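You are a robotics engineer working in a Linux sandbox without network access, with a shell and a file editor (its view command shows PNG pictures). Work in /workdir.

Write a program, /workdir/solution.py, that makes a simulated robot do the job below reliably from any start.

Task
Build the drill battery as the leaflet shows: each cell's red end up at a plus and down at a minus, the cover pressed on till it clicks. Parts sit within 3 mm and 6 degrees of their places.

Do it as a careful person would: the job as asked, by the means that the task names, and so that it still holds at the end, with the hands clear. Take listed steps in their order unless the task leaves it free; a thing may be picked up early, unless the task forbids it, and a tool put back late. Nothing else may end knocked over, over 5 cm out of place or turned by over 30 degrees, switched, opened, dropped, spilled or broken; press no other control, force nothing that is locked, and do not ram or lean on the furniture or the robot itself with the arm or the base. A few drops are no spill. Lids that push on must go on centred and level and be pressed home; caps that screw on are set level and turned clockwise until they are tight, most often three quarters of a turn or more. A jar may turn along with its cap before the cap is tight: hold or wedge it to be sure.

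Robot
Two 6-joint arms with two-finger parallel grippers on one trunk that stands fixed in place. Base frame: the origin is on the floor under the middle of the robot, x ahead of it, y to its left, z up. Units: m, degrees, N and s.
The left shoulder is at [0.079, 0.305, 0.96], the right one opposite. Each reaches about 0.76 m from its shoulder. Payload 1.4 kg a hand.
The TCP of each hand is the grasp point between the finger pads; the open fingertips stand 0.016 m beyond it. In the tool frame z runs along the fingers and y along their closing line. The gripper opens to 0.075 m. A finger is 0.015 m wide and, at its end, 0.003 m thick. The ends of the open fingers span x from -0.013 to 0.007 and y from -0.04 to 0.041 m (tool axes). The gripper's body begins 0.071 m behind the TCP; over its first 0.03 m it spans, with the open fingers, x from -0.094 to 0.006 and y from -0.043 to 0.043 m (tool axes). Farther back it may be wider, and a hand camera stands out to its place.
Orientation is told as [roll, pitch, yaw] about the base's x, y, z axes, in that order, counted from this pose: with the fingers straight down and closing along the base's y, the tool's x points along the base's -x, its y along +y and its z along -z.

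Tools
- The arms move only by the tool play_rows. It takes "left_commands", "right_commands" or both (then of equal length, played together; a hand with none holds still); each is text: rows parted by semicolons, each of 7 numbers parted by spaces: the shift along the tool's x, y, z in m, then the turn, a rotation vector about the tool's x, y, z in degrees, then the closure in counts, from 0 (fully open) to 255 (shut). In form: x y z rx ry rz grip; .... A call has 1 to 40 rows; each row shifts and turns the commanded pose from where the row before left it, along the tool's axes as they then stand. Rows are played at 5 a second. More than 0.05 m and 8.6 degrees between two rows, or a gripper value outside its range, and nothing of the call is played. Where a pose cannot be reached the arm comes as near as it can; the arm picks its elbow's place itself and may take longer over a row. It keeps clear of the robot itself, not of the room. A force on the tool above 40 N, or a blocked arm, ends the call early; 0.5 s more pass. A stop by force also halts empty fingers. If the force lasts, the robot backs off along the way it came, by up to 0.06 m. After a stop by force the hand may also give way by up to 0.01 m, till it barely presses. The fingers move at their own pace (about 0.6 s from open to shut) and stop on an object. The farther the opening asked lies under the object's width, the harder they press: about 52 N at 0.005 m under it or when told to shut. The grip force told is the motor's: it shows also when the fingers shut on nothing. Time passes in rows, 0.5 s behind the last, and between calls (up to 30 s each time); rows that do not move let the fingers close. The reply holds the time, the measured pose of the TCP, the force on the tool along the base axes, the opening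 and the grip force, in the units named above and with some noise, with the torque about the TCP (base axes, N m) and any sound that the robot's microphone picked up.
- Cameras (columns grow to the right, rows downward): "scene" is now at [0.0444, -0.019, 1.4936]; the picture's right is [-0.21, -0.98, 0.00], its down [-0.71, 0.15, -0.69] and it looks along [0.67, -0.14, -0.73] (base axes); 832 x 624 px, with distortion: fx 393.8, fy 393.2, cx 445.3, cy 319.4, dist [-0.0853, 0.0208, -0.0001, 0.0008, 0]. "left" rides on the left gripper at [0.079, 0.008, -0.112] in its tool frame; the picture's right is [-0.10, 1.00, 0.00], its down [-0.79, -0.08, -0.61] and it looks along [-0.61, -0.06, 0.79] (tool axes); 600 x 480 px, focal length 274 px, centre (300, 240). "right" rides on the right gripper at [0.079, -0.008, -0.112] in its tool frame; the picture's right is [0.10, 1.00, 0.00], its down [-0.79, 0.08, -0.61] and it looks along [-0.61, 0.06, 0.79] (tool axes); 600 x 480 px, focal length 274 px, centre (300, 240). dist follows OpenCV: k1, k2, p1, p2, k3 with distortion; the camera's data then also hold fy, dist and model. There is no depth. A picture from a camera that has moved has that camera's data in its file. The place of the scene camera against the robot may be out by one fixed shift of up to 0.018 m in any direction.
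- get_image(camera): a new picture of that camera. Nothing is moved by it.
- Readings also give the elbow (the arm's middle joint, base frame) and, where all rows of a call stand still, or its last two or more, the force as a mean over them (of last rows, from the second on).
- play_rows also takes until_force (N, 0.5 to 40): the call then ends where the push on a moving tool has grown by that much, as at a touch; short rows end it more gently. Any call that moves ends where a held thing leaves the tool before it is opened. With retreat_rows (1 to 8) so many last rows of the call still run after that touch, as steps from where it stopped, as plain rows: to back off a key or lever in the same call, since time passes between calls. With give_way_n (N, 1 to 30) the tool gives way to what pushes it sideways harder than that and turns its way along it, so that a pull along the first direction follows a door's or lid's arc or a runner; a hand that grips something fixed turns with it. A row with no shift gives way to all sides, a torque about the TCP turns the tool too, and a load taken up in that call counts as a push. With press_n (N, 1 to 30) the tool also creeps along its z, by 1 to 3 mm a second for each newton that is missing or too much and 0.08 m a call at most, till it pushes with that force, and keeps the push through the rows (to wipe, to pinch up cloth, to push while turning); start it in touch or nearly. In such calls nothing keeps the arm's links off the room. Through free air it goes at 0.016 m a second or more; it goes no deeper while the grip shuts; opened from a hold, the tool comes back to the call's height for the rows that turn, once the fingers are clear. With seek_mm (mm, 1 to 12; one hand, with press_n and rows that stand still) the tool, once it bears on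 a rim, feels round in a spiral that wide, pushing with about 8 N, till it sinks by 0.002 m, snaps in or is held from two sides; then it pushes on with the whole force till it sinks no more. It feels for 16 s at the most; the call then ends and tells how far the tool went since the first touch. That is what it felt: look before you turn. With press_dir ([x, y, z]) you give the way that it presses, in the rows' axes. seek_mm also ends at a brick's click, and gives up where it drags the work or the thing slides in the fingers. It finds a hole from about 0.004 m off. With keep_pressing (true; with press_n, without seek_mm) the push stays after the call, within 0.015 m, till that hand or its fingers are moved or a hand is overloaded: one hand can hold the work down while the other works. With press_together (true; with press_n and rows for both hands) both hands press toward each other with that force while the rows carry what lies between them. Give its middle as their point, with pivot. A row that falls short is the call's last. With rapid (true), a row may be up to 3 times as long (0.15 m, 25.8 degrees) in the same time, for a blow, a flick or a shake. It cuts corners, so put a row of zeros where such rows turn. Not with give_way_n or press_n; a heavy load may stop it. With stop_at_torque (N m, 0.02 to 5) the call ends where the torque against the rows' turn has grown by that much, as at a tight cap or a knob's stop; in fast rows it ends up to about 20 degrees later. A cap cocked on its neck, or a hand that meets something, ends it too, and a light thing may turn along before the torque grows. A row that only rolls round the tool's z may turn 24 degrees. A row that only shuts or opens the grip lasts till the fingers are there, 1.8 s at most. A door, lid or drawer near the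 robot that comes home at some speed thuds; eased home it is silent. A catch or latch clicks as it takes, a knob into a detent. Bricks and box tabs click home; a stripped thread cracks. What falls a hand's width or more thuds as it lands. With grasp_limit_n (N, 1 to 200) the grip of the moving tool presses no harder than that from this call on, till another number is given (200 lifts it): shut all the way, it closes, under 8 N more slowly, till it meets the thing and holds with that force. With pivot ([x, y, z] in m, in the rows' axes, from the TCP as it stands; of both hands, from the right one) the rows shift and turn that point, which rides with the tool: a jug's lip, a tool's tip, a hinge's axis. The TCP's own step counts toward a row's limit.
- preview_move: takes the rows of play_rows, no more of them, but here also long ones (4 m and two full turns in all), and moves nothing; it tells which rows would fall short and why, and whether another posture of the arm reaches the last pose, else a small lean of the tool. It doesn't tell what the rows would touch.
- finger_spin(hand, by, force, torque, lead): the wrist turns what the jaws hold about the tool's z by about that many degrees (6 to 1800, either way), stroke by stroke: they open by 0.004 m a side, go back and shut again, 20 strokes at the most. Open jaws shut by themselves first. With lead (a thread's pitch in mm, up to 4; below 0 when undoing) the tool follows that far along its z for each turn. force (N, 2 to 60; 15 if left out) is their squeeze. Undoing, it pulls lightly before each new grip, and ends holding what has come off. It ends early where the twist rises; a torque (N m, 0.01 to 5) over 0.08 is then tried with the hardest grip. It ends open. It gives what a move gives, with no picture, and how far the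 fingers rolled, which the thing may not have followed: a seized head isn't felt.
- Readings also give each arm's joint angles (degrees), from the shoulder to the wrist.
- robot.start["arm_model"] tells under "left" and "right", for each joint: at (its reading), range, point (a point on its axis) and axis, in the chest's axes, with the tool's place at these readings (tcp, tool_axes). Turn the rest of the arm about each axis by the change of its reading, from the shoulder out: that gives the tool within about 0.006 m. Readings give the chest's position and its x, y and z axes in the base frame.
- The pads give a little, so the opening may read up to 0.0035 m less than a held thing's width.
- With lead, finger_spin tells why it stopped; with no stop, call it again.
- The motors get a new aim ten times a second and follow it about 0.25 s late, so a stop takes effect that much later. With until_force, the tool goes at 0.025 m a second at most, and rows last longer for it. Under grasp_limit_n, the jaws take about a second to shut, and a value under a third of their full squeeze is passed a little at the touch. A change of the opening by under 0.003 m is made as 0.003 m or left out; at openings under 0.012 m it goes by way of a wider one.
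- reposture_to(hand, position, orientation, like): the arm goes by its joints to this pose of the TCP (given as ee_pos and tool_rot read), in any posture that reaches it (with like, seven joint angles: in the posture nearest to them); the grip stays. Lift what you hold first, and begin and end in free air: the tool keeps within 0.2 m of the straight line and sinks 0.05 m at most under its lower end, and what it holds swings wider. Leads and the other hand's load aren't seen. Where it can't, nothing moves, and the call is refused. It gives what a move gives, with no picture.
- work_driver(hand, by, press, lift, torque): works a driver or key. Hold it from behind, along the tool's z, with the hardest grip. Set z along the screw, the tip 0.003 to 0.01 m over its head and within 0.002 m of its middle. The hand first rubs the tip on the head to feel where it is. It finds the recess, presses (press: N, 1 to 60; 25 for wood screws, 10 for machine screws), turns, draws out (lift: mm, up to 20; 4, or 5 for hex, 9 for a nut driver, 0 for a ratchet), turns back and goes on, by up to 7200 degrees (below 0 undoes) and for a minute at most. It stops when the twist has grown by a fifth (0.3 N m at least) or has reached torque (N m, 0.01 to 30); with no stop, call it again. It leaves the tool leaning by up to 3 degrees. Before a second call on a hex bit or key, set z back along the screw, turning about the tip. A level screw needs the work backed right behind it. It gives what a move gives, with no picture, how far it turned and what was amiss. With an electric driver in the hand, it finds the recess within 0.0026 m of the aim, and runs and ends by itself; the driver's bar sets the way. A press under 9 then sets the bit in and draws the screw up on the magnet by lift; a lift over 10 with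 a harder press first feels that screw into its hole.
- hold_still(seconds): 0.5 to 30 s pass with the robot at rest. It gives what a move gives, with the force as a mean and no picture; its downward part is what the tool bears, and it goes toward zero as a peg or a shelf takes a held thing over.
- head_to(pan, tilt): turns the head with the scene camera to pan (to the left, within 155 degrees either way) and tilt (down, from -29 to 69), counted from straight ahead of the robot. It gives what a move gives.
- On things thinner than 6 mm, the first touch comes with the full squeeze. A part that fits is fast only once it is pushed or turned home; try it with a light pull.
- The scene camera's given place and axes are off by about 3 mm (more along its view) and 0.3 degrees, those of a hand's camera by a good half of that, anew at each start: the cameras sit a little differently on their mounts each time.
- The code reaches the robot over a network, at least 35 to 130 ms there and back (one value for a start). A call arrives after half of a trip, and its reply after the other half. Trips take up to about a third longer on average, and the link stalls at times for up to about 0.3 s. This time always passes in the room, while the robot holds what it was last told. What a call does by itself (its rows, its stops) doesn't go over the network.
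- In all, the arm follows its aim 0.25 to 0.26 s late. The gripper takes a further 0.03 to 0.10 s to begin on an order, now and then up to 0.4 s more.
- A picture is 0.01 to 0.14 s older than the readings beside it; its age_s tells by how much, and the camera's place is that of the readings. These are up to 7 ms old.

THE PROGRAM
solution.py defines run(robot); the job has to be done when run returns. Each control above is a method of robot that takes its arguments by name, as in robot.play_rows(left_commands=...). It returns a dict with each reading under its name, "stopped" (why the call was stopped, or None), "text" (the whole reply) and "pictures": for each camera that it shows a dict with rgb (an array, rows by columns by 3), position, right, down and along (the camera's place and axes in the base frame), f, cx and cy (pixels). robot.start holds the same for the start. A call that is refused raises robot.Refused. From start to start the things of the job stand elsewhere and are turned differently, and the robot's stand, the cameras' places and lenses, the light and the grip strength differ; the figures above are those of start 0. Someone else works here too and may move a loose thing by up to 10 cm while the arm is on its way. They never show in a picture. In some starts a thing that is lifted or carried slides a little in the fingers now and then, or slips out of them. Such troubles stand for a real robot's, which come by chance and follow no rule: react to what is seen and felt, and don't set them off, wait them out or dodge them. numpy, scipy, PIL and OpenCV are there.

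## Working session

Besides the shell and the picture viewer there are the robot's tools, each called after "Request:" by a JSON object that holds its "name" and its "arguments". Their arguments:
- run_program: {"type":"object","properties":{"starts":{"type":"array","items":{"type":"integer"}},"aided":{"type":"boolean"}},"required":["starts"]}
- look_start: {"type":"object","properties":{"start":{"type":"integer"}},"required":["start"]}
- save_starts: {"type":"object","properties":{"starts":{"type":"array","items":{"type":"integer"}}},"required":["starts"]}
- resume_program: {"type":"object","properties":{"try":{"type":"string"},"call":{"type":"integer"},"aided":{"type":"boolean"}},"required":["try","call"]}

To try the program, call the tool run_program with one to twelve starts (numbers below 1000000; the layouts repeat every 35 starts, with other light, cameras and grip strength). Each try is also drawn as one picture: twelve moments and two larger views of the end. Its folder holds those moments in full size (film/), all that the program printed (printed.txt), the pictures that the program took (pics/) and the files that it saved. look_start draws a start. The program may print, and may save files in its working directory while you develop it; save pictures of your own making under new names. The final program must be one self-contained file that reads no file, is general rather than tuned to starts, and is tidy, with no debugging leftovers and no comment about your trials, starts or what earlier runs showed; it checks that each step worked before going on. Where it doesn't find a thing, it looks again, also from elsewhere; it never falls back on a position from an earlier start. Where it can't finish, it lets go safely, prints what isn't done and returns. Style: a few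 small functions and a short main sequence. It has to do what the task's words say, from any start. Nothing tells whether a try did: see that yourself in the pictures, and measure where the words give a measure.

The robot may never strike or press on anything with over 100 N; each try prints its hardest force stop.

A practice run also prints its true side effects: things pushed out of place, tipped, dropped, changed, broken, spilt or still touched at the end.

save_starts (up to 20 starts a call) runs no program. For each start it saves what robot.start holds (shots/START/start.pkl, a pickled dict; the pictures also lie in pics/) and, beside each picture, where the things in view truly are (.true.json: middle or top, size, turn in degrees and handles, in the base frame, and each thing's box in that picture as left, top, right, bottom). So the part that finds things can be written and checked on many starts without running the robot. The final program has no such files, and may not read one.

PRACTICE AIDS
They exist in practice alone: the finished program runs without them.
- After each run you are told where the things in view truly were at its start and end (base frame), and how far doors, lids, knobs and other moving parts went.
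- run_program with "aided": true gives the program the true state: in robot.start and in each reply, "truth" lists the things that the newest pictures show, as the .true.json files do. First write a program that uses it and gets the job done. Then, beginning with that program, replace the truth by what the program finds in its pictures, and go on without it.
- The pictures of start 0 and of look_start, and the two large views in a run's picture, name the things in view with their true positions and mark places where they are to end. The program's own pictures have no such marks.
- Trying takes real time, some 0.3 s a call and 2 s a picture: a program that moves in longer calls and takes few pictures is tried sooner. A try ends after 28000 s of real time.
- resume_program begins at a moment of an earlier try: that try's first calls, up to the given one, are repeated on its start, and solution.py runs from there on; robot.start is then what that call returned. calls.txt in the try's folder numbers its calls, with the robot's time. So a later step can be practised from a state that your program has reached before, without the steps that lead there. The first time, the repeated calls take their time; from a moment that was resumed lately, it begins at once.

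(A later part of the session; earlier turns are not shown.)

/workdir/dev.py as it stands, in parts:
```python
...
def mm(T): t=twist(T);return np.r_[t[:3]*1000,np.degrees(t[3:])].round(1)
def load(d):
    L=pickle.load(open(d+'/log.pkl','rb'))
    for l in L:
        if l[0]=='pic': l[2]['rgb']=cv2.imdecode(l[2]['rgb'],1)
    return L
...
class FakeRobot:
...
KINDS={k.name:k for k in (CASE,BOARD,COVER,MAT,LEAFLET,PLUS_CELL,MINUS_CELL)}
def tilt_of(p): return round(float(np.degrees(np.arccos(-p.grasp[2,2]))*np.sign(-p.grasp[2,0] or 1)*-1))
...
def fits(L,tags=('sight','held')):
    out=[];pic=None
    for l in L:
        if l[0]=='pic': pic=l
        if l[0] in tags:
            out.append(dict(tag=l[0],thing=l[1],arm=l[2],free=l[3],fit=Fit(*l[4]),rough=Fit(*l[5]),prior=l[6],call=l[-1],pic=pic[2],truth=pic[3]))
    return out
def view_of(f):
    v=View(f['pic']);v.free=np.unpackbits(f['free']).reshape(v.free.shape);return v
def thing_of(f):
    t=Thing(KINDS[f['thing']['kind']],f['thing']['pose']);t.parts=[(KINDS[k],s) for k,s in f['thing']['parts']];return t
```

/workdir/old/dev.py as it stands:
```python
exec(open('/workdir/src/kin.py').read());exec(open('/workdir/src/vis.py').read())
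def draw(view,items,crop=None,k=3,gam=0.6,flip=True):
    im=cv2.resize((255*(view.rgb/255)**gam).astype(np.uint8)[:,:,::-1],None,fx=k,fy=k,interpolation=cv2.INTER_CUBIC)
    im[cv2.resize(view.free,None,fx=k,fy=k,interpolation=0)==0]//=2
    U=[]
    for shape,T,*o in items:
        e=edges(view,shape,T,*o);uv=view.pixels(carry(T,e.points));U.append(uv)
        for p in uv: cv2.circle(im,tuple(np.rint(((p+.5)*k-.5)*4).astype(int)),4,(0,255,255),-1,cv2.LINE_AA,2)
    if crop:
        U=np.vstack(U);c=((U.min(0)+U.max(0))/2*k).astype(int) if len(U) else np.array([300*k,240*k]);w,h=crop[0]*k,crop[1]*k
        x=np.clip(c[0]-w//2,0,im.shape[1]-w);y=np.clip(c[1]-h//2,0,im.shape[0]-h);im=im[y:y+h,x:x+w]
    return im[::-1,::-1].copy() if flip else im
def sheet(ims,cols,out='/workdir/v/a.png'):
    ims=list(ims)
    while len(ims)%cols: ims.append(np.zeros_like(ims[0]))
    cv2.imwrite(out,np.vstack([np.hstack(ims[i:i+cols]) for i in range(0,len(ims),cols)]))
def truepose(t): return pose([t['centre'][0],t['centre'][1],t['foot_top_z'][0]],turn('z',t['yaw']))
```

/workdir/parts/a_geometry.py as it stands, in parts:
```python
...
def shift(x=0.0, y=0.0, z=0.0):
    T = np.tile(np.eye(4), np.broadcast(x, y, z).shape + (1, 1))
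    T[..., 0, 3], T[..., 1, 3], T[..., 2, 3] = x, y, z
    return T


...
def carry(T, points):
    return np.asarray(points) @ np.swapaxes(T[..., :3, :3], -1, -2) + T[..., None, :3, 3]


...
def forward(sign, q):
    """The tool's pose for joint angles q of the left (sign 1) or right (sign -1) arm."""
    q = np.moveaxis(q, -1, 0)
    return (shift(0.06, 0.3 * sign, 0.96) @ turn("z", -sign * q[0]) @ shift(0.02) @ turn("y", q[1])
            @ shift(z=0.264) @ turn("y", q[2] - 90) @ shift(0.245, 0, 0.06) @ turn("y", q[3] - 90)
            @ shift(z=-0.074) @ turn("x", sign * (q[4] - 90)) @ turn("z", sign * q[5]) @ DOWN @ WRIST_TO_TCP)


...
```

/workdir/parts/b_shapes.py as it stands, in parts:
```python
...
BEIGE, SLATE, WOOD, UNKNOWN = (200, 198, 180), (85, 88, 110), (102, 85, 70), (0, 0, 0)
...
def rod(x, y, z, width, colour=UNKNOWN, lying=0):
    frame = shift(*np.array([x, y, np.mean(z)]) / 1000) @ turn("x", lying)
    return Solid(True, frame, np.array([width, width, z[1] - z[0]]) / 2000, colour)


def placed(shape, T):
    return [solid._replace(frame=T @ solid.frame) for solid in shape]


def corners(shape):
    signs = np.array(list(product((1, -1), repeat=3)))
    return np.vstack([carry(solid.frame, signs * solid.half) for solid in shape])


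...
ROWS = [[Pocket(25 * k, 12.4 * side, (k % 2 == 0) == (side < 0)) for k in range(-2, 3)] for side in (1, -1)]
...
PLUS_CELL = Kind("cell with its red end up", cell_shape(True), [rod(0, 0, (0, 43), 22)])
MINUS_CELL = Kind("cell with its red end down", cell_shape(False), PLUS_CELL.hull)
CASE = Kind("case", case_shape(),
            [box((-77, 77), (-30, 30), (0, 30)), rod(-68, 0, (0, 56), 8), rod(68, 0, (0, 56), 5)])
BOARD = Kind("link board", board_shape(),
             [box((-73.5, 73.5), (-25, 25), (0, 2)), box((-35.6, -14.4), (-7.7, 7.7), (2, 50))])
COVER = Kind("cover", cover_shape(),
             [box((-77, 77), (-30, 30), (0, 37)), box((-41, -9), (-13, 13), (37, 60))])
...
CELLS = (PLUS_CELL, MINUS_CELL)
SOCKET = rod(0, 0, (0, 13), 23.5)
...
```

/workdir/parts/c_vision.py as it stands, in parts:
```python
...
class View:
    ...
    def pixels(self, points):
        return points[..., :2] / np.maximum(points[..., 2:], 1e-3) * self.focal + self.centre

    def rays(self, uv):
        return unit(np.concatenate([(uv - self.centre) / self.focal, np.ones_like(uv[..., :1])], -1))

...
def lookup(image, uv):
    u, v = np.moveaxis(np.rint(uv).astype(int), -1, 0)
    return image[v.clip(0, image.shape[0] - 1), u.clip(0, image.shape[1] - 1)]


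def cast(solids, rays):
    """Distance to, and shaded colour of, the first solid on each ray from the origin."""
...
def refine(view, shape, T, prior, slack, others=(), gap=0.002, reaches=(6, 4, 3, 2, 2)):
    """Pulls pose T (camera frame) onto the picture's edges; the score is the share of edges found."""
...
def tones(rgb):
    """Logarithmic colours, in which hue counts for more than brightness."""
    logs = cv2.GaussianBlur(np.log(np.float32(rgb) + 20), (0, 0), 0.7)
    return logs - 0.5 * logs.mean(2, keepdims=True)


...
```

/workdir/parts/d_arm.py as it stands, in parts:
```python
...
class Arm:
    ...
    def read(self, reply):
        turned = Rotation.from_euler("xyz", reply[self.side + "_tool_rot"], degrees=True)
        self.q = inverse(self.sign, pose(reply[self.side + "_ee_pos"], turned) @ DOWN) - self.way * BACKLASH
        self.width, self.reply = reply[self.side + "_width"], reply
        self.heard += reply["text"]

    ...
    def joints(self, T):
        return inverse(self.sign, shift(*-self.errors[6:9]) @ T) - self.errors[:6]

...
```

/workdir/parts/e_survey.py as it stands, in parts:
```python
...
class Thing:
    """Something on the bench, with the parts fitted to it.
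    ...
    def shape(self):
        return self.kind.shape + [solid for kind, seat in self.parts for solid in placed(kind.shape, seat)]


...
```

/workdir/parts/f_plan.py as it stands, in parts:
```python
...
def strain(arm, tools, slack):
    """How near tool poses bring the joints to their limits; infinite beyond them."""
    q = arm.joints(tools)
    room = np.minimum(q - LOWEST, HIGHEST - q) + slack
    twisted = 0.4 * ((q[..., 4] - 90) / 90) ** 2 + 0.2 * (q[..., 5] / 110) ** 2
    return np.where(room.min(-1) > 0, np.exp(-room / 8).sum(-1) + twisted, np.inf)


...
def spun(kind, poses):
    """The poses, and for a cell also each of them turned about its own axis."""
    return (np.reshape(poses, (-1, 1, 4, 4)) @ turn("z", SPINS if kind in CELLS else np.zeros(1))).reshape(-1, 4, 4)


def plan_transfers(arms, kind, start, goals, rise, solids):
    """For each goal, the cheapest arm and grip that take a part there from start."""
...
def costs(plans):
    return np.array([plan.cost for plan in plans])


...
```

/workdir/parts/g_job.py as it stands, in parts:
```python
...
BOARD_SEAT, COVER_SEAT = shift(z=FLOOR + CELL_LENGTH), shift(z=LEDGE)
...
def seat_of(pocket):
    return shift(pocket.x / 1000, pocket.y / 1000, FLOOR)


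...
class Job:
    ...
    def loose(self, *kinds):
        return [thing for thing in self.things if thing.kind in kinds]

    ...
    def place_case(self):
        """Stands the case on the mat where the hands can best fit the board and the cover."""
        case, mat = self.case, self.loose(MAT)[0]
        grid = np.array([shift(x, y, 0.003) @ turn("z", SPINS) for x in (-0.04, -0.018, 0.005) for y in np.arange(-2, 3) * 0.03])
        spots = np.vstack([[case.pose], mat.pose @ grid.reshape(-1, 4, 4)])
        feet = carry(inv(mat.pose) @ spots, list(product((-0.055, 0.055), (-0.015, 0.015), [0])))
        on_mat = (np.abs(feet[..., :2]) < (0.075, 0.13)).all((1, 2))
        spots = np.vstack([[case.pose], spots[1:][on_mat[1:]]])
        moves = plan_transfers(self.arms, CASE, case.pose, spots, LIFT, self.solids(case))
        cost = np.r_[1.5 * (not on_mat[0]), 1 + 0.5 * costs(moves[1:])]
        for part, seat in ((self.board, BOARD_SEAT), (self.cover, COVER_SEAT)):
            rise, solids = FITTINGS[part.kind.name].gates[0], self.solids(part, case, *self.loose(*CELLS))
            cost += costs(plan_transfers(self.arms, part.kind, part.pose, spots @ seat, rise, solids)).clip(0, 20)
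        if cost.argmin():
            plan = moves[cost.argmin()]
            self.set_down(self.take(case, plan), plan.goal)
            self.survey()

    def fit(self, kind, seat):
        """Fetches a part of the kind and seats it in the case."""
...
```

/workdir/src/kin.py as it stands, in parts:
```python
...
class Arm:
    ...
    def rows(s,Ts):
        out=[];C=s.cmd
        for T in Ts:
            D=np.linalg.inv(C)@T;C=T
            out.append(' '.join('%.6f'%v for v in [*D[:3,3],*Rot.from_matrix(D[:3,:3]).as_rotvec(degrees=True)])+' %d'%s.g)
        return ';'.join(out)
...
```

```bash
cd /workdir && cat > t17.py <<'EOF'
from dev import *
L=load(sys.argv[1]);a,b=map(int,sys.argv[2:4])
# cumulative correction of aim, and implied lead
off={'left':np.zeros(6),'right':np.zeros(6)}
np.set_printoptions(precision=2,suppress=True,linewidth=200,formatter={'float':lambda x:'%6.2f'%x})
for l in L:
    if l[0]=='play': q=l[2];aim=l[3];F=l[4]
    if l[0]=='follow' and a<=l[-1]<=b:
        s=1 if l[1]=='left' else -1
        print(l[-1],l[1][0],'q',q[1:4],'want',(l[4]-l[3]),'miss',(q-l[4]),'mm',((forward(s,q)-forward(s,l[4]))[:3,3]*1000))
EOF
python t17.py runs/014_start8 170 241; cat t11.py
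```

```text
171 r q [ -5.71 103.94  71.47] want [-66.51 -31.54   1.04  39.37  18.02  41.51] miss [ -0.57  -0.71   0.94  -0.53  -0.87  -0.40] mm [ -1.38   1.32  -1.30]
172 l q [ 31.34  90.77  53.03] want [ 85.53  36.72 -13.06 -18.33   0.52   5.35] miss [  0.03   0.18   0.23  -0.30  -0.00   0.11] mm [ -0.42  -0.03  -2.09]
174 l q [ 58.45  52.48  27.58] want [ 13.61  27.38 -38.13 -25.50   2.66  -1.83] miss [  0.07  -0.43   0.20  -0.11   0.11   0.09] mm [ -0.14  -0.58   3.46]
176 l q [ 44.22  82.30  18.09] want [-31.81 -14.88  29.88  -9.87  -1.68  -0.33] miss [  0.06   0.52   0.44  -0.02  -0.10   0.04] mm [ -3.55   0.23  -7.24]
178 l q [ 48.49  82.06  13.77] want [ -0.25   4.22   0.32  -5.38  -0.03  -0.02] miss [ -0.18   0.24  -0.73   1.07   0.04   0.13] mm [  0.00   1.86  -0.03]
180 l q [ 51.39  83.57   8.77] want [  0.10   3.12   1.58  -5.09  -0.13  -0.06] miss [ -0.12  -0.12   0.02   0.06  -0.28   0.15] mm [  0.09   0.20   0.87]
182 l q [ 45.33  80.58  18.24] want [ -0.00  -6.23  -3.56   9.79   0.00  -0.00] miss [ -0.09   0.17   0.59  -0.24  -0.07  -0.05] mm [ -2.36   1.42  -4.64]
183 l q [ 64.88  38.46  42.76] want [ 34.22  20.18 -43.65  25.04  11.39  14.43] miss [  0.02  -0.63   1.53  -0.52   0.20  -0.13] mm [ -1.31   2.39  -1.90]
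185 l q [ 64.57  43.89  37.14] want [  0.24  -0.06   4.75  -5.61  -0.05   0.10] miss [  0.07  -0.61   1.69  -0.77  -0.04   0.05] mm [ -2.38   1.52  -2.69]
187 l q [ 65.46  46.39  33.59] want [  0.02   0.78   2.82  -3.86   0.26   0.05] miss [ -0.11  -0.20   0.59  -0.26  -0.20  -0.03] mm [ -0.21   1.27  -1.16]
189 l q [ 66.09  47.99  31.42] want [  0.07   0.69   1.75  -2.63   0.18   0.05] miss [ -0.07  -0.29   0.48  -0.05   0.02   0.01] mm [ -0.16   1.48   0.13]
191 l q [ 64.07  43.40  37.60] want [  0.00  -1.93  -5.37   7.30   0.00  -0.00] miss [ -0.05  -0.09   0.82  -0.76  -0.13   0.01] mm [ -0.04   0.27  -2.84]
193 l q [ -5.52 103.75  71.38] want [-101.89 -69.31  60.32  33.82 -13.50 -17.65] miss [ -0.53  -0.52   0.75  -0.62  -1.10  -0.50] mm [  0.02  -0.80  -1.21]
194 r q [ 58.54  51.37  35.70] want [ 96.15  64.63 -52.62 -35.72  -0.12  -1.43] miss [ -0.21  -0.38   0.04  -0.05  -2.08  -0.53] mm [ -1.97   2.96   3.78]
196 r q [ 59.56  55.54  30.73] want [  0.30   1.17   4.12  -4.84   2.13   0.61] miss [ -0.20  -0.12   0.15  -0.18   0.63   0.05] mm [  2.93  -2.48   0.62]
198 r q [ 61.26  58.22  26.26] want [  0.26   1.79   3.13  -4.67  -0.63  -0.00] miss [ -0.13   0.03  -0.55   0.29   0.63   0.03] mm [  3.36  -1.00   2.52]
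199 r q [ 61.49  58.22  27.34] want [  0.00   0.00   0.00   0.58  -1.06   0.00] miss [ -0.19   0.23   0.00   0.50   0.55  -0.10] mm [  0.76  -4.44  -3.17]
200 r q [ 61.46  58.27  25.94] want [  0.00   0.00   0.00  -0.87  -1.23   0.00] miss [ -0.09  -0.03   0.06  -0.54   0.39   0.03] mm [  2.82  -0.10   0.85]
201 r q [ 61.45  58.35  26.19] want [  0.00   0.00   0.00   0.49  -0.71   0.00] miss [ -0.04  -0.01   0.07  -0.23   0.05   0.04] mm [  0.79   0.02   0.05]
203 r q [ 58.75  52.01  36.85] want [  0.00  -3.58  -7.00  10.58   0.00   0.00] miss [ -0.05   0.87   0.70  -0.05  -0.09  -0.07] mm [ -3.02  -3.52 -12.81]
204 r q [ 21.80 109.74  25.66] want [-25.71 -37.18  57.53 -11.55  26.55  44.55] miss [ -0.03   0.24   0.20   0.36   0.07  -0.12] mm [ -2.84  -1.51  -2.93]
206 r q [ 23.18 113.09  20.34] want [  0.60   1.49   2.70  -5.22   0.82   1.29] miss [ -0.07   0.05   0.41   0.02  -0.16   0.04] mm [ -2.57  -0.98  -2.43]
208 r q [ 23.13 113.29  19.05] want [  0.00   0.00   0.00  -0.70   0.00   0.67] miss [ -0.03   0.16  -0.19  -0.39   0.11   0.10] mm [  2.44   0.39   0.40]
209 r q [ 23.13 113.30  19.08] want [  0.00   0.00   0.00   0.00  -0.81  -3.32] miss [ -0.03  -0.00   0.01   0.03   0.15   0.08] mm [ -0.01  -0.62   0.00]
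211 r q [ 25.29 115.21  15.63] want [  0.03   2.29   1.30  -3.32   0.72   2.46] miss [ -0.07   0.09   0.35  -0.11   0.08  -0.11] mm [ -1.85  -1.52  -2.07]
213 r q [ 25.23 115.34  15.50] want [  0.00   0.00   0.00   0.00   0.52   3.79] miss [  0.05   0.13  -0.09  -0.08   0.25  -0.16] mm [  0.60  -0.25  -0.18]
214 r q [ 25.30 115.21  15.66] want [  0.00   0.00   0.00   0.00  -0.32  -0.63] miss [ -0.02   0.07  -0.13   0.16   0.04   0.01] mm [  0.10  -0.19  -0.02]
216 r q [ 27.32 115.54  13.19] want [ -0.04   2.09   0.12  -2.42  -0.55  -3.08] miss [  0.06   0.19  -0.08   0.06  -0.05  -0.03] mm [ -0.35   0.45  -1.01]
218 r q [ 22.20 112.05  21.54] want [  0.00  -5.00  -3.38   8.38   0.00  -0.00] miss [ -0.04  -0.11  -0.08  -0.01  -0.01  -0.00] mm [  0.79   0.01   1.16]
220 r q [ -5.78 103.86  71.69] want [-70.05 -26.97  -9.33  50.47 -24.53 -43.80] miss [ -0.43  -0.78   0.86  -0.31  -0.64  -0.21] mm [ -1.73   1.87  -0.67]
221 l q [ 42.44  91.43   0.18] want [ 60.22  47.47 -12.45 -70.86  -2.99  -1.43] miss [  0.07   0.48   0.13  -0.34  -0.14  -1.31] mm [ -0.63  -0.03  -4.54]
223 l q [ 46.82  92.34  -5.05] want [ -0.17   4.58   0.67  -5.39  -0.01   1.42] miss [  0.11   0.08   0.12   0.11   0.04   0.61] mm [ -1.62  -1.18  -1.76]
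225 l q [ 50.47  92.87  -9.61] want [ -0.23   3.73   0.51  -4.43  -0.17  -0.57] miss [  0.09   0.09  -0.10  -0.09  -0.12   0.62] mm [  0.28  -1.76   0.01]
227 l q [ 43.25  91.33  -0.13] want [ -0.00  -7.66  -1.86   9.52   0.00  -0.00] miss [  0.10   0.38   0.43   0.00   0.09   0.05] mm [ -3.44  -0.17  -6.31]
228 l q [ 71.68  30.49  32.94] want [ 45.07  27.13 -57.65  31.34  21.72  18.27] miss [ -0.05   1.30  -3.19   1.73  -0.06   0.08] mm [  1.67  -1.80   3.00]
230 l q [ 72.95  32.63  31.36] want [ -0.03   0.83   3.10  -3.27   0.34   0.86] miss [ -0.01   0.24  -0.34   1.31   0.34   0.08] mm [ -1.51   3.84  -3.26]
232 l q [ 73.33  31.81  31.66] want [  0.00   0.00   0.00  -0.93   0.00   0.47] miss [ -0.13   0.32  -0.44   0.93  -0.17  -0.31] mm [ -0.41   2.77  -2.86]
233 l q [ 73.40  31.70  31.73] want [  0.00   0.00   0.00  -0.64   0.00   1.03] miss [ -0.06   0.06  -0.11   0.70   0.06  -0.09] mm [ -0.61   2.42  -1.58]
234 l q [ 73.85  30.88  32.13] want [  0.00   0.00   0.00  -0.77  -0.84  -1.49] miss [ -0.04   0.45  -0.82   1.18   0.21   0.32] mm [ -0.60   2.33  -2.17]
235 l q [ 73.70  31.18  31.95] want [  0.00   0.00   0.00  -0.59   0.00   0.62] miss [ -0.04  -0.14   0.29   0.41  -0.08  -0.19] mm [ -0.99   1.99  -1.36]
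236 l q [ 73.97  30.60  32.26] want [  0.00   0.00   0.00  -0.58   0.00   0.33] miss [ -0.02   0.26  -0.57   0.89   0.00  -0.13] mm [ -0.76   1.58  -1.15]
238 l q [ 73.87  30.32  32.07] want [  0.00   0.00   0.00  -0.94   0.83   0.00] miss [ -0.02  -0.55   0.86  -0.02  -0.20   0.07] mm [ -1.25   1.07   0.29]
240 l q [ 74.27  34.08  28.65] want [ -0.09  -0.09   5.20  -5.75  -0.54  -0.57] miss [  0.15   0.25  -0.65   1.71   0.19   0.11] mm [ -3.39   2.60  -2.35]
from dev import *
R=[]
for d in sys.argv[1:]:
  L=load(d);last={};prevexc={}
  for i,l in enumerate(L):
    if l[0]=='play':
        play=l
        nxt=L[i+1] if i+1<len(L) else None
        if nxt and nxt[0]=='follow':
            _,side,drag,start,goal,way,slid,c=nxt;q=play[2]
            pw,pe=last.get(side,(np.zeros(6),np.zeros(6)))
            for j in range(6): R.append((side=='left',j,way[j],pw[j],goal[j]-start[j],q[j]-goal[j],pe[j],drag[j],play[3][j]-q[j],q[1],c))
            last[side]=(way,q-goal)
        else: last.pop(play[1],None)
R=np.array(R)
for j in range(6):
    r=R[R[:,1]==j];print('J',j+1,'drag',r[r[:,0]==0][-1,7].round(2),r[r[:,0]==1][-1,7].round(2))
    h=r[r[:,2]==0];print('   hold n=%d rms %.2f'%(len(h),np.sqrt((h[:,5]**2).mean())),end='')
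    for lo,hi in((0,.5),(.5,1.2),(1.2,4),(4,12),(12,200)):
        m=r[(r[:,2]!=0)&(abs(r[:,4])>=lo)&(abs(r[:,4])<hi)]
        if len(m): o=m[:,5]*m[:,2];print(' | <%g n=%d over %.2f sd %.2f'%(hi,len(m),o.mean(),o.std()),end='')
    print()
    m=r[(r[:,2]!=0)&(abs(r[:,4])>.5)]
    for nm,k in(('same',m[:,2]==m[:,3]),('rev',m[:,2]==-m[:,3]),('up',m[:,2]>0),('dn',m[:,2]<0)):
        print('   ',nm,'n=%d over %.2f sd %.2f'%(k.sum(),(m[k,5]*m[k,2]).mean(),m[k,5].std()),'corr prev %.2f'%np.corrcoef(m[k,5],m[k,6])[0,1],end='')
    print()
```

```bash
cd /workdir && python - <<'EOF'
p='parts/f_plan.py';s=open(p).read()
s=s.replace('''    return np.where(room.min(-1) > 0, np.exp(-room / 8).sum(-1) + twisted, np.inf)
''','''    stretched = ((55 - q[..., 2]).clip(0) / 22) ** 2
    return np.where(room.min(-1) > 0, np.exp(-room / 8).sum(-1) + twisted + stretched, np.inf)
''')
open(p,'w').write(s)
p='parts/g_job.py';s=open(p).read()
s=s.replace('''        if cost.argmin():
''','''        places, index = np.unique(spots[:, :3, 3], axis=0, return_inverse=True)
        for cell in self.loose(*CELLS):
            plans = plan_transfers(self.arms, cell.kind, cell.pose, spun(cell.kind, shift(*places.T + [[0], [0], [0.02]])), 0.05, [])
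            cost += 0.3 * costs(plans).reshape(len(places), -1).min(1).clip(0, 5)[index]
        if cost.argmin():
''')
open(p,'w').write(s)
EOF
cat > t18.py <<'EOF'
from dev import *
W=pickle.load(open('v/worlds.pkl','rb'))
f=lambda p:'%s%.1f/%d/%d'%(p.arm.side[0],p.cost,-tilt_of(p),p.arm.joints(p.goal@p.grasp)[2]) if p.arm else '--'
class J(Job):
    def take(s,thing,plan):
        print(f(plan),end=' ');s.things.remove(thing);s.t=thing;return plan.arm or s.arms[0]
    def set_down(s,arm,goal):
        s.t.pose=goal;s.things.append(s.t);print('->',mm(goal)[[0,1,5]].round(),end=' ')
    def survey(s): pass
    def lower(s,*a): pass
    press_home=release=inspect=lower
for s,w in W.items():
    if len(sys.argv)>1 and str(s) not in sys.argv: continue
    job=J(FakeRobot());job.things=[Thing(KINDS[n],p) for n,p in w]
    job.case,job.board,job.cover=[job.loose(k)[0] for k in (CASE,BOARD,COVER)];t0=time.time()
    print(s,end=': ');job.place_case();print('(%.0fs) |'%(time.time()-t0),end=' ')
    for pocket in ROWS[0]+ROWS[1]: job.fit(PLUS_CELL if pocket.plus else MINUS_CELL,seat_of(pocket))
    print('|',end=' ');job.fit(BOARD,BOARD_SEAT);job.fit(COVER,COVER_SEAT);print('%.0fs'%(time.time()-t0))
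EOF
python t18.py
```

```text
0: (1s) | r0.6/20/77 r0.5/20/74 r0.5/25/74 r0.9/35/78 r0.8/30/78 l3.0/50/62 r1.8/35/97 l1.9/40/63 l1.6/35/59 l2.2/45/83 | l1.6/50/59 r0.5/20/76 2s
1: r1.1/15/78 -> [467.  -0.  74.] (3s) | r0.3/15/75 r0.4/15/71 r0.3/20/71 r0.5/25/70 r0.6/25/65 l1.3/25/59 l1.3/20/61 l1.3/20/66 l1.2/20/69 l2.5/40/99 | l0.2/20/63 r0.7/20/71 4s
2: l1.2/25/70 -> [477. -41. 105.] (2s) | r0.5/15/72 r0.4/15/69 r0.4/15/66 l0.4/20/64 r0.7/20/68 r1.6/40/108 l1.6/30/63 l1.5/25/60 l1.3/20/60 l1.6/30/88 | r0.2/15/68 r0.5/20/78 3s
3: r1.4/35/92 -> [ 547. -122.   45.] (1s) | r0.3/15/74 r0.3/15/67 r0.3/20/66 r0.5/25/65 r0.7/30/67 l2.3/50/57 r2.4/45/109 l3.6/50/48 l3.0/55/59 -- | r0.5/20/61 r2.3/-5/66 2s
4: r0.8/15/87 -> [502. -57.   2.] (3s) | r0.2/15/79 r0.3/15/68 r0.3/20/67 r0.4/25/66 r0.9/30/58 l1.2/25/61 l1.6/30/68 l1.6/35/70 l1.6/35/60 l3.1/50/78 | l0.8/35/62 r0.8/20/70 4s
5: (5s) | l0.2/15/86 l0.2/15/77 l0.3/15/67 l0.3/20/66 r0.7/10/84 r1.0/25/105 r1.1/20/100 r1.2/20/103 r1.1/20/105 l2.7/45/99 | l1.1/5/63 r0.5/10/80 7s
6: r1.3/25/68 -> [473.  -4. -77.] (3s) | l0.2/15/70 l0.3/20/67 l0.4/25/67 l0.6/30/66 r0.9/20/63 r1.0/25/76 r1.1/20/70 r1.2/20/74 r1.2/25/86 l1.5/30/74 | l0.3/20/68 r0.6/25/71 4s
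7: l0.8/15/91 -> [441.   4.   0.] (3s) | r0.2/15/82 l0.2/15/81 l0.3/15/73 l0.3/20/73 l0.6/20/66 r1.2/25/84 r1.2/15/81 r1.3/15/73 r1.2/20/74 l3.0/50/108 | l0.2/15/75 r0.6/15/73 4s
8: r0.8/15/83 -> [466. -59. -77.] (3s) | l0.3/20/70 l0.4/25/64 l0.5/30/64 r0.7/15/66 r0.8/15/71 r0.9/25/91 r1.1/20/85 l1.4/20/57 r1.1/20/91 l1.6/35/68 | r0.2/20/79 r0.5/20/79 5s
9: r0.8/15/79 -> [481.  -2.  -2.] (3s) | r0.2/15/71 l0.3/20/74 l0.4/20/65 l0.5/25/64 l0.7/25/57 r1.2/25/71 r1.2/20/79 r1.3/20/70 r1.3/20/60 l1.8/30/62 | l0.3/20/64 r0.8/25/72 4s
11: r0.8/20/66 -> [ 539.   17. -180.] (1s) | r1.0/40/63 l0.9/35/57 l0.8/30/58 l0.6/25/59 l0.7/20/63 l1.6/40/60 r1.8/35/55 r1.7/35/66 r1.6/30/66 r2.1/45/98 | l2.3/50/48 r3.4/60/55 2s
13: l1.5/30/60 -> [473.  95. 105.] (2s) | l0.4/15/70 l0.4/15/75 l0.4/15/82 l0.4/15/87 l1.0/30/105 r1.3/30/66 r1.6/35/69 l1.5/25/93 r1.7/35/58 l1.8/40/122 | l0.2/15/69 l0.6/20/76 4s
14: (5s) | r0.5/20/69 r0.3/15/77 r0.3/10/78 r0.3/15/92 r0.6/10/93 r1.0/25/86 r1.1/20/90 l1.4/20/56 r1.1/20/104 l2.9/50/101 | r0.4/5/63 r1.2/10/69 7s
15: (8s) | l0.3/15/79 l0.3/10/80 l0.3/10/88 l0.3/15/103 r0.7/20/66 r1.1/20/74 r1.3/20/68 l1.3/15/88 r1.4/20/62 r1.5/20/57 | l0.9/-10/85 l1.5/5/73 10s
17: l1.7/35/54 -> [535. 101. -44.] (1s) | l0.2/15/76 l0.3/15/64 l0.3/20/63 l0.4/25/62 l1.5/45/79 l1.8/35/85 r2.4/45/54 r2.3/45/56 r2.3/45/56 r6.2/60/87 | l1.1/-5/66 l1.3/35/73 2s
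18: r1.1/10/86 -> [372.  37. 106.] (6s) | l0.3/15/87 r0.3/10/82 r0.3/15/81 l0.3/10/101 l0.5/10/107 r1.0/10/78 r1.3/15/78 l1.2/15/96 r1.4/20/70 l1.2/15/109 | l0.6/-5/67 r0.6/10/76 8s
19: r0.9/15/84 -> [490. -50.  -2.] (2s) | r0.2/15/80 r0.3/15/70 r0.3/20/69 l0.7/30/60 r0.8/30/60 r1.8/35/76 r1.6/30/100 l2.2/45/91 l1.6/35/66 l3.4/50/84 | l0.6/30/60 r0.7/20/74 4s
```

```bash
cd /workdir && cat > t19.py <<'EOF'
from dev import *
def likeness(view, shape, T, points):
    uv = view.pixels(carry(T, points))
    grid = np.dstack(np.meshgrid(*[np.arange(low, high) for low, high in zip(uv.min(0), uv.max(0))]))
    drawn = cast(placed(shape, T), view.rays(grid.reshape(-1, 2)))[1].reshape(*grid.shape[:2], 3)
    mask = lookup(view.free, grid)
    return cv2.matchTemplate(tones(lookup(view.rgb, grid)), tones(drawn), cv2.TM_CCOEFF_NORMED, mask=mask)[0, 0]
for r in sys.argv[1:]:
    F=fits(load(r));n=0;out=[]
    for f in F:
        if f['tag']=='sight' and f['thing']['kind']=='case' and len(f['thing']['parts'])>n:
            n+=1;t=thing_of(f);v=view_of(f);kind,seat=t.parts[-1];base=t.shape()[:-len(kind.shape)]
            if kind in CELLS:
                pts=carry(seat,corners([rod(0,0,(30,43),22)]));other=CELLS[kind is PLUS_CELL]
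                hyp=[base+placed(kind.shape,seat),base,base+placed(other.shape,seat),base+placed(kind.shape,seat@shift(z=.026))]
            else:
                pts=carry(seat,corners(kind.hull));hyp=[base+placed(kind.shape,seat),base,base+placed(kind.shape,seat@shift(z=.009))]
            out.append(kind.name[-4:]+':'+' '.join('%.2f'%likeness(v,h,f['fit'].pose,pts) for h in hyp))
    print(r,' | '.join(out))
EOF
python t19.py runs/014_*
cat > t20.py <<'EOF'
from dev import *
for r in sys.argv[1:]:
    F=fits(load(r));prev=None;rows=[]
    for i,f in enumerate(F):
        if f['tag']!='held' or 'cell' not in f['thing']['kind']: 
            if f['tag']=='sight' and 'cell' in f['thing']['kind'] and rows:
                R=np.array(rows);rows=[];prev=None
                print(r[-7:],name,' '.join('%5.1f'%x for x in R[:,0]-R[0,0]),'|',' '.join('%5.1f'%x for x in R[:,1]-R[0,1]),'|',' '.join('%5.1f'%x for x in R[:,2]-R[0,2]),'| %.2f %.2f'%(R[:,3].min(),R[:,4].min()))
            continue
        t=thing_of(f);v=view_of(f);name=t.kind.name[-4:]
        g=F[i+1] if i+1<len(F) and F[i+1]['call']==f['call'] else None
        others=placed(thing_of(g).shape(),g['prior']) if g else []
        a=refine(v,t.shape(),f['rough'].pose,f['prior'],(0.01,)*5+(0.001,),others,gap=0.001)
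        b=refine(v,t.shape(),f['rough'].pose,f['prior'] if prev is None else prev,(0.01 if prev is None else 0.0004,)+(0.01,)*4+(0.001,),others,gap=0.001)
        prev=b.pose
        d=lambda T:1000*norm(T[:3,3])
        rows.append((d(f['fit'].pose),d(a.pose),d(b.pose),f['fit'].score,b.score))
EOF
python t20.py runs/014_*
```

```text
runs/014_start18 down:0.88 0.09 0.49 0.22 | d up:0.85 0.32 0.67 0.21 | down:0.90 0.34 0.55 0.35 | d up:0.84 0.36 0.66 0.22 | down:0.85 0.37 0.40 0.06 | d up:0.86 0.11 0.43 0.01 | down:0.87 0.12 0.44 -0.09
runs/014_start2 down:0.85 0.14 0.39 -0.02 | d up:0.80 0.28 0.56 0.19 | down:0.87 0.32 0.50 0.40 | d up:0.76 0.17 0.58 -0.04
runs/014_start5 down:0.82 0.17 0.50 0.24 | d up:0.71 0.39 0.76 0.23 | down:0.81 0.28 0.49 0.30 | d up:0.73 0.42 0.73 0.25 | down:0.85 0.05 0.53 -0.01 | d up:0.78 0.12 0.51 0.12 | down:0.79 0.09 0.41 -0.15 | d up:0.78 0.00 0.50 0.05 | down:0.84 0.11 0.42 -0.09 | d up:0.66 0.58 0.50 0.16 | oard:0.74 0.27 0.55
runs/014_start8 down:0.80 0.30 0.42 0.29 | d up:0.84 -0.11 0.55 0.04 | down:0.82 0.22 0.42 0.23 | d up:0.72 0.41 0.62 0.26 | down:0.86 0.13 0.47 0.01 | d up:0.79 0.24 0.47 0.01 | down:0.83 0.18 0.36 -0.13 | d up:0.70 0.41 0.67 0.30 | down:0.76 0.33 0.24 0.02
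start18 down   0.0   0.4   0.6   0.5 |   0.0   0.4   0.5   0.4 |   0.0   0.0   0.1   0.2 | 0.43 0.45
start18 d up   0.0   0.3   0.7   0.8   0.8 |   0.0   0.6   0.9   0.9   1.0 |   0.0   0.2   0.3   0.4   0.5 | 0.40 0.46
start18 down   0.0  -0.1   0.1   0.0   0.3 |   0.0  -0.2   0.0   0.0   0.4 |   0.0  -0.0  -0.0  -0.0   0.1 | 0.40 0.45
start18 d up   0.0   1.5   1.1   0.6 |   0.0   1.4   1.0   0.6 |   0.0   0.4   0.4   0.4 | 0.44 0.46
start18 down   0.0  -0.3   0.5 |   0.0  -0.4   0.6 |   0.0  -0.0   0.0 | 0.42 0.44
start18 d up   0.0   0.0   0.2   0.1 |   0.0   0.0   0.2   0.1 |   0.0   0.0   0.0   0.0 | 0.47 0.51
start18 down   0.0  -0.1   0.6   0.7   0.7 |   0.0  -0.0   0.5   0.6   0.7 |   0.0   0.0   0.1   0.1   0.2 | 0.44 0.47
_start2 down   0.0   2.5   2.7   2.7 |   0.0   2.4   2.5   2.6 |   0.0   0.4   0.9   1.5 | 0.38 0.39
_start2 d up   0.0  -0.7  -0.8  -0.8  -0.7  -0.5  -0.5 |   0.0  -0.6  -0.5  -0.6  -0.5  -0.3  -0.3 |   0.0  -0.1  -0.2  -0.3  -0.3  -0.2  -0.2 | 0.47 0.49
_start2 down   0.0   0.5   0.5   0.1   0.1  -0.2 |   0.0   0.5   0.5   0.0   0.0  -0.3 |   0.0   0.1   0.1  -0.0  -0.0  -0.1 | 0.43 0.44
_start2 d up   0.0  -0.3  -0.5  -0.1   0.0  -0.1   0.0   0.0  -0.3  -0.1 |   0.0  -0.3  -0.5  -0.1  -0.0  -0.1   0.1   0.0  -0.3  -0.2 |   0.0   0.0  -0.0  -0.0   0.0  -0.0   0.0   0.0  -0.0  -0.1 | 0.42 0.45
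_start5 down   0.0   0.7   0.4   1.4 |   0.0   0.7   0.4   1.4 |   0.0   0.2   0.2   0.6 | 0.31 0.35
_start5 d up   0.0   0.3  -0.7  -0.1   0.2 |   0.0   0.1  -0.6  -0.3  -0.1 |   0.0  -0.0  -0.1  -0.2  -0.2 | 0.29 0.31
_start5 down   0.0   0.0   0.1   0.1  -0.3 |   0.0   0.0   0.1  -0.1  -0.4 |   0.0  -0.0  -0.0   0.0  -0.1 | 0.39 0.41
_start5 d up   0.0   1.0   0.3   0.8   1.7   2.0   2.0 |   0.0   1.1   0.3   0.6   1.6   2.0   2.0 |   0.0   0.2   0.2   0.2   0.4   0.6   0.6 | 0.35 0.35
_start5 down   0.0   0.5   1.0   1.1   1.1 |   0.0   1.1   1.6   0.9   0.6 |   0.0  -0.1   0.0   0.3   0.3 | 0.37 0.39
_start5 d up   0.0   1.1   0.7   1.3   0.8   0.7 |   0.0   0.7   0.9   0.9   0.8   0.3 |   0.0   0.1   0.2   0.2   0.3   0.2 | 0.42 0.47
_start5 down   0.0  -0.0   0.4   0.1  -0.1  -0.0 |   0.0  -0.0   0.6   0.0  -0.2  -0.0 |   0.0   0.0   0.1   0.0  -0.0  -0.1 | 0.49 0.53
_start5 d up   0.0   0.7   1.1   0.9   1.2   0.9 |   0.0   1.0   1.4   1.1   1.6   1.2 |   0.0   0.1   0.2   0.2   0.3   0.3 | 0.40 0.48
_start5 down   0.0  -0.1  -0.1   0.5   0.4 |   0.0  -0.1  -0.1   0.4   0.5 |   0.0   0.0   0.1   0.0   0.1 | 0.40 0.45
_start8 down   0.0   1.5   1.3   0.9   1.1 |   0.0   1.5   1.2   0.7   1.0 |   0.0   0.0   0.1   0.2   0.2 | 0.28 0.32
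_start8 d up   0.0   0.1   0.2   0.2 |   0.0  -0.1   0.1   0.1 |   0.0  -0.1  -0.1  -0.2 | 0.53 0.55
_start8 down   0.0   0.4  -0.2   0.2 |   0.0   0.4  -0.3  -0.0 |   0.0   0.1  -0.0  -0.1 | 0.41 0.43
_start8 d up   0.0   0.0  -0.0   0.0 |   0.0   0.0  -0.1  -0.0 |   0.0   0.0   0.0   0.0 | 0.36 0.40
_start8 down   0.0   1.1   0.8   1.5   2.3 |   0.0   1.0   0.8   1.2   2.0 |   0.0   0.0   0.1   0.1   0.2 | 0.41 0.45
_start8 d up   0.0   0.8   0.6  -1.4  -1.5 |   0.0  -0.1   0.5  -1.7  -1.3 |   0.0   0.1   0.0   0.0  -0.0 | 0.29 0.32
_start8 down   0.0   0.8   1.1   0.4   0.4 |   0.0   0.8   1.1   0.6   0.5 |   0.0   0.1   0.3   0.3   0.3 | 0.48 0.49
_start8 d up   0.0   0.1   0.8 |   0.0   0.1   0.8 |   0.0   0.0   0.1 | 0.26 0.30
_start8 down   0.0   0.2   0.1   0.7   0.5 |   0.0   0.2   0.1   0.7   0.6 |   0.0   0.1   0.1   0.2   0.3 | 0.44 0.47
```

```bash
cd /workdir && cat >> parts/c_vision.py <<'EOF'


def likeness(view, shape, T, points):
    """How well the shape at T (camera frame) explains the picture round the given points of it."""
    uv = view.pixels(carry(T, points))
    grid = np.dstack(np.meshgrid(*[np.arange(low, high) for low, high in zip(uv.min(0), uv.max(0))]))
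    drawn = cast(placed(shape, T), view.rays(grid.reshape(-1, 2)))[1].reshape(*grid.shape[:2], 3)
    shown = tones(lookup(view.rgb, grid))
    return cv2.matchTemplate(shown, tones(drawn), cv2.TM_CCOEFF_NORMED, mask=lookup(view.free, grid))[0, 0]
EOF
cat > t21.py <<'EOF'
from dev import *
for r in sys.argv[1:]:
    F=fits(load(r));R={}
    for f in F:
        if 'cell' not in f['thing']['kind']: continue
        t=thing_of(f);v=view_of(f);o=CELLS[t.kind is PLUS_CELL];pts=corners(t.kind.hull)
        a,b=[likeness(v,k.shape+[SOCKET._replace(colour=WOOD)]*(f['tag']=='sight'),f['fit'].pose,pts) for k in (t.kind,o)]
        R.setdefault((f['tag'],t.kind.name[-4:]),[]).append((a,a-b,f['rough'].score,f['fit'].score))
    for k,v in R.items(): v=np.array(v);print(r,k,len(v),'min',v.min(0).round(2),'mean',v.mean(0).round(2))
EOF
python t21.py runs/014_*
```

```text
runs/014_start18 ('sight', 'down') 8 min [0.85 0.56 0.86 0.5 ] mean [0.86 0.59 0.89 0.56]
runs/014_start18 ('held', 'down') 17 min [0.64 0.55 0.68 0.4 ] mean [0.7  0.63 0.73 0.48]
runs/014_start18 ('sight', 'd up') 8 min [0.04 0.29 0.11 0.01] mean [0.67 0.37 0.68 0.61]
runs/014_start18 ('held', 'd up') 13 min [0.66 0.58 0.71 0.4 ] mean [0.71 0.7  0.75 0.48]
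runs/014_start2 ('sight', 'down') 6 min [0.81 0.53 0.87 0.5 ] mean [0.85 0.58 0.89 0.55]
runs/014_start2 ('held', 'down') 15 min [0.6  0.54 0.63 0.19] mean [0.69 0.62 0.73 0.44]
runs/014_start2 ('sight', 'd up') 4 min [0.68 0.31 0.67 0.62] mean [0.72 0.37 0.72 0.65]
runs/014_start2 ('held', 'd up') 17 min [0.67 0.58 0.7  0.42] mean [0.72 0.67 0.75 0.47]
runs/014_start5 ('sight', 'down') 10 min [0.81 0.51 0.85 0.48] mean [0.84 0.57 0.86 0.61]
runs/014_start5 ('held', 'down') 25 min [0.48 0.42 0.54 0.31] mean [0.63 0.56 0.67 0.46]
runs/014_start5 ('sight', 'd up') 10 min [0.74 0.31 0.75 0.65] mean [0.77 0.45 0.77 0.69]
runs/014_start5 ('held', 'd up') 30 min [0.54 0.32 0.59 0.29] mean [0.63 0.54 0.66 0.39]
runs/014_start8 ('sight', 'down') 10 min [0.82 0.51 0.83 0.35] mean [0.86 0.57 0.87 0.49]
runs/014_start8 ('held', 'down') 24 min [0.66 0.52 0.7  0.28] mean [0.73 0.63 0.75 0.45]
runs/014_start8 ('sight', 'd up') 10 min [0.69 0.26 0.69 0.52] mean [0.73 0.43 0.75 0.62]
runs/014_start8 ('held', 'd up') 22 min [0.55 0.38 0.59 0.24] mean [0.65 0.54 0.69 0.36]
```

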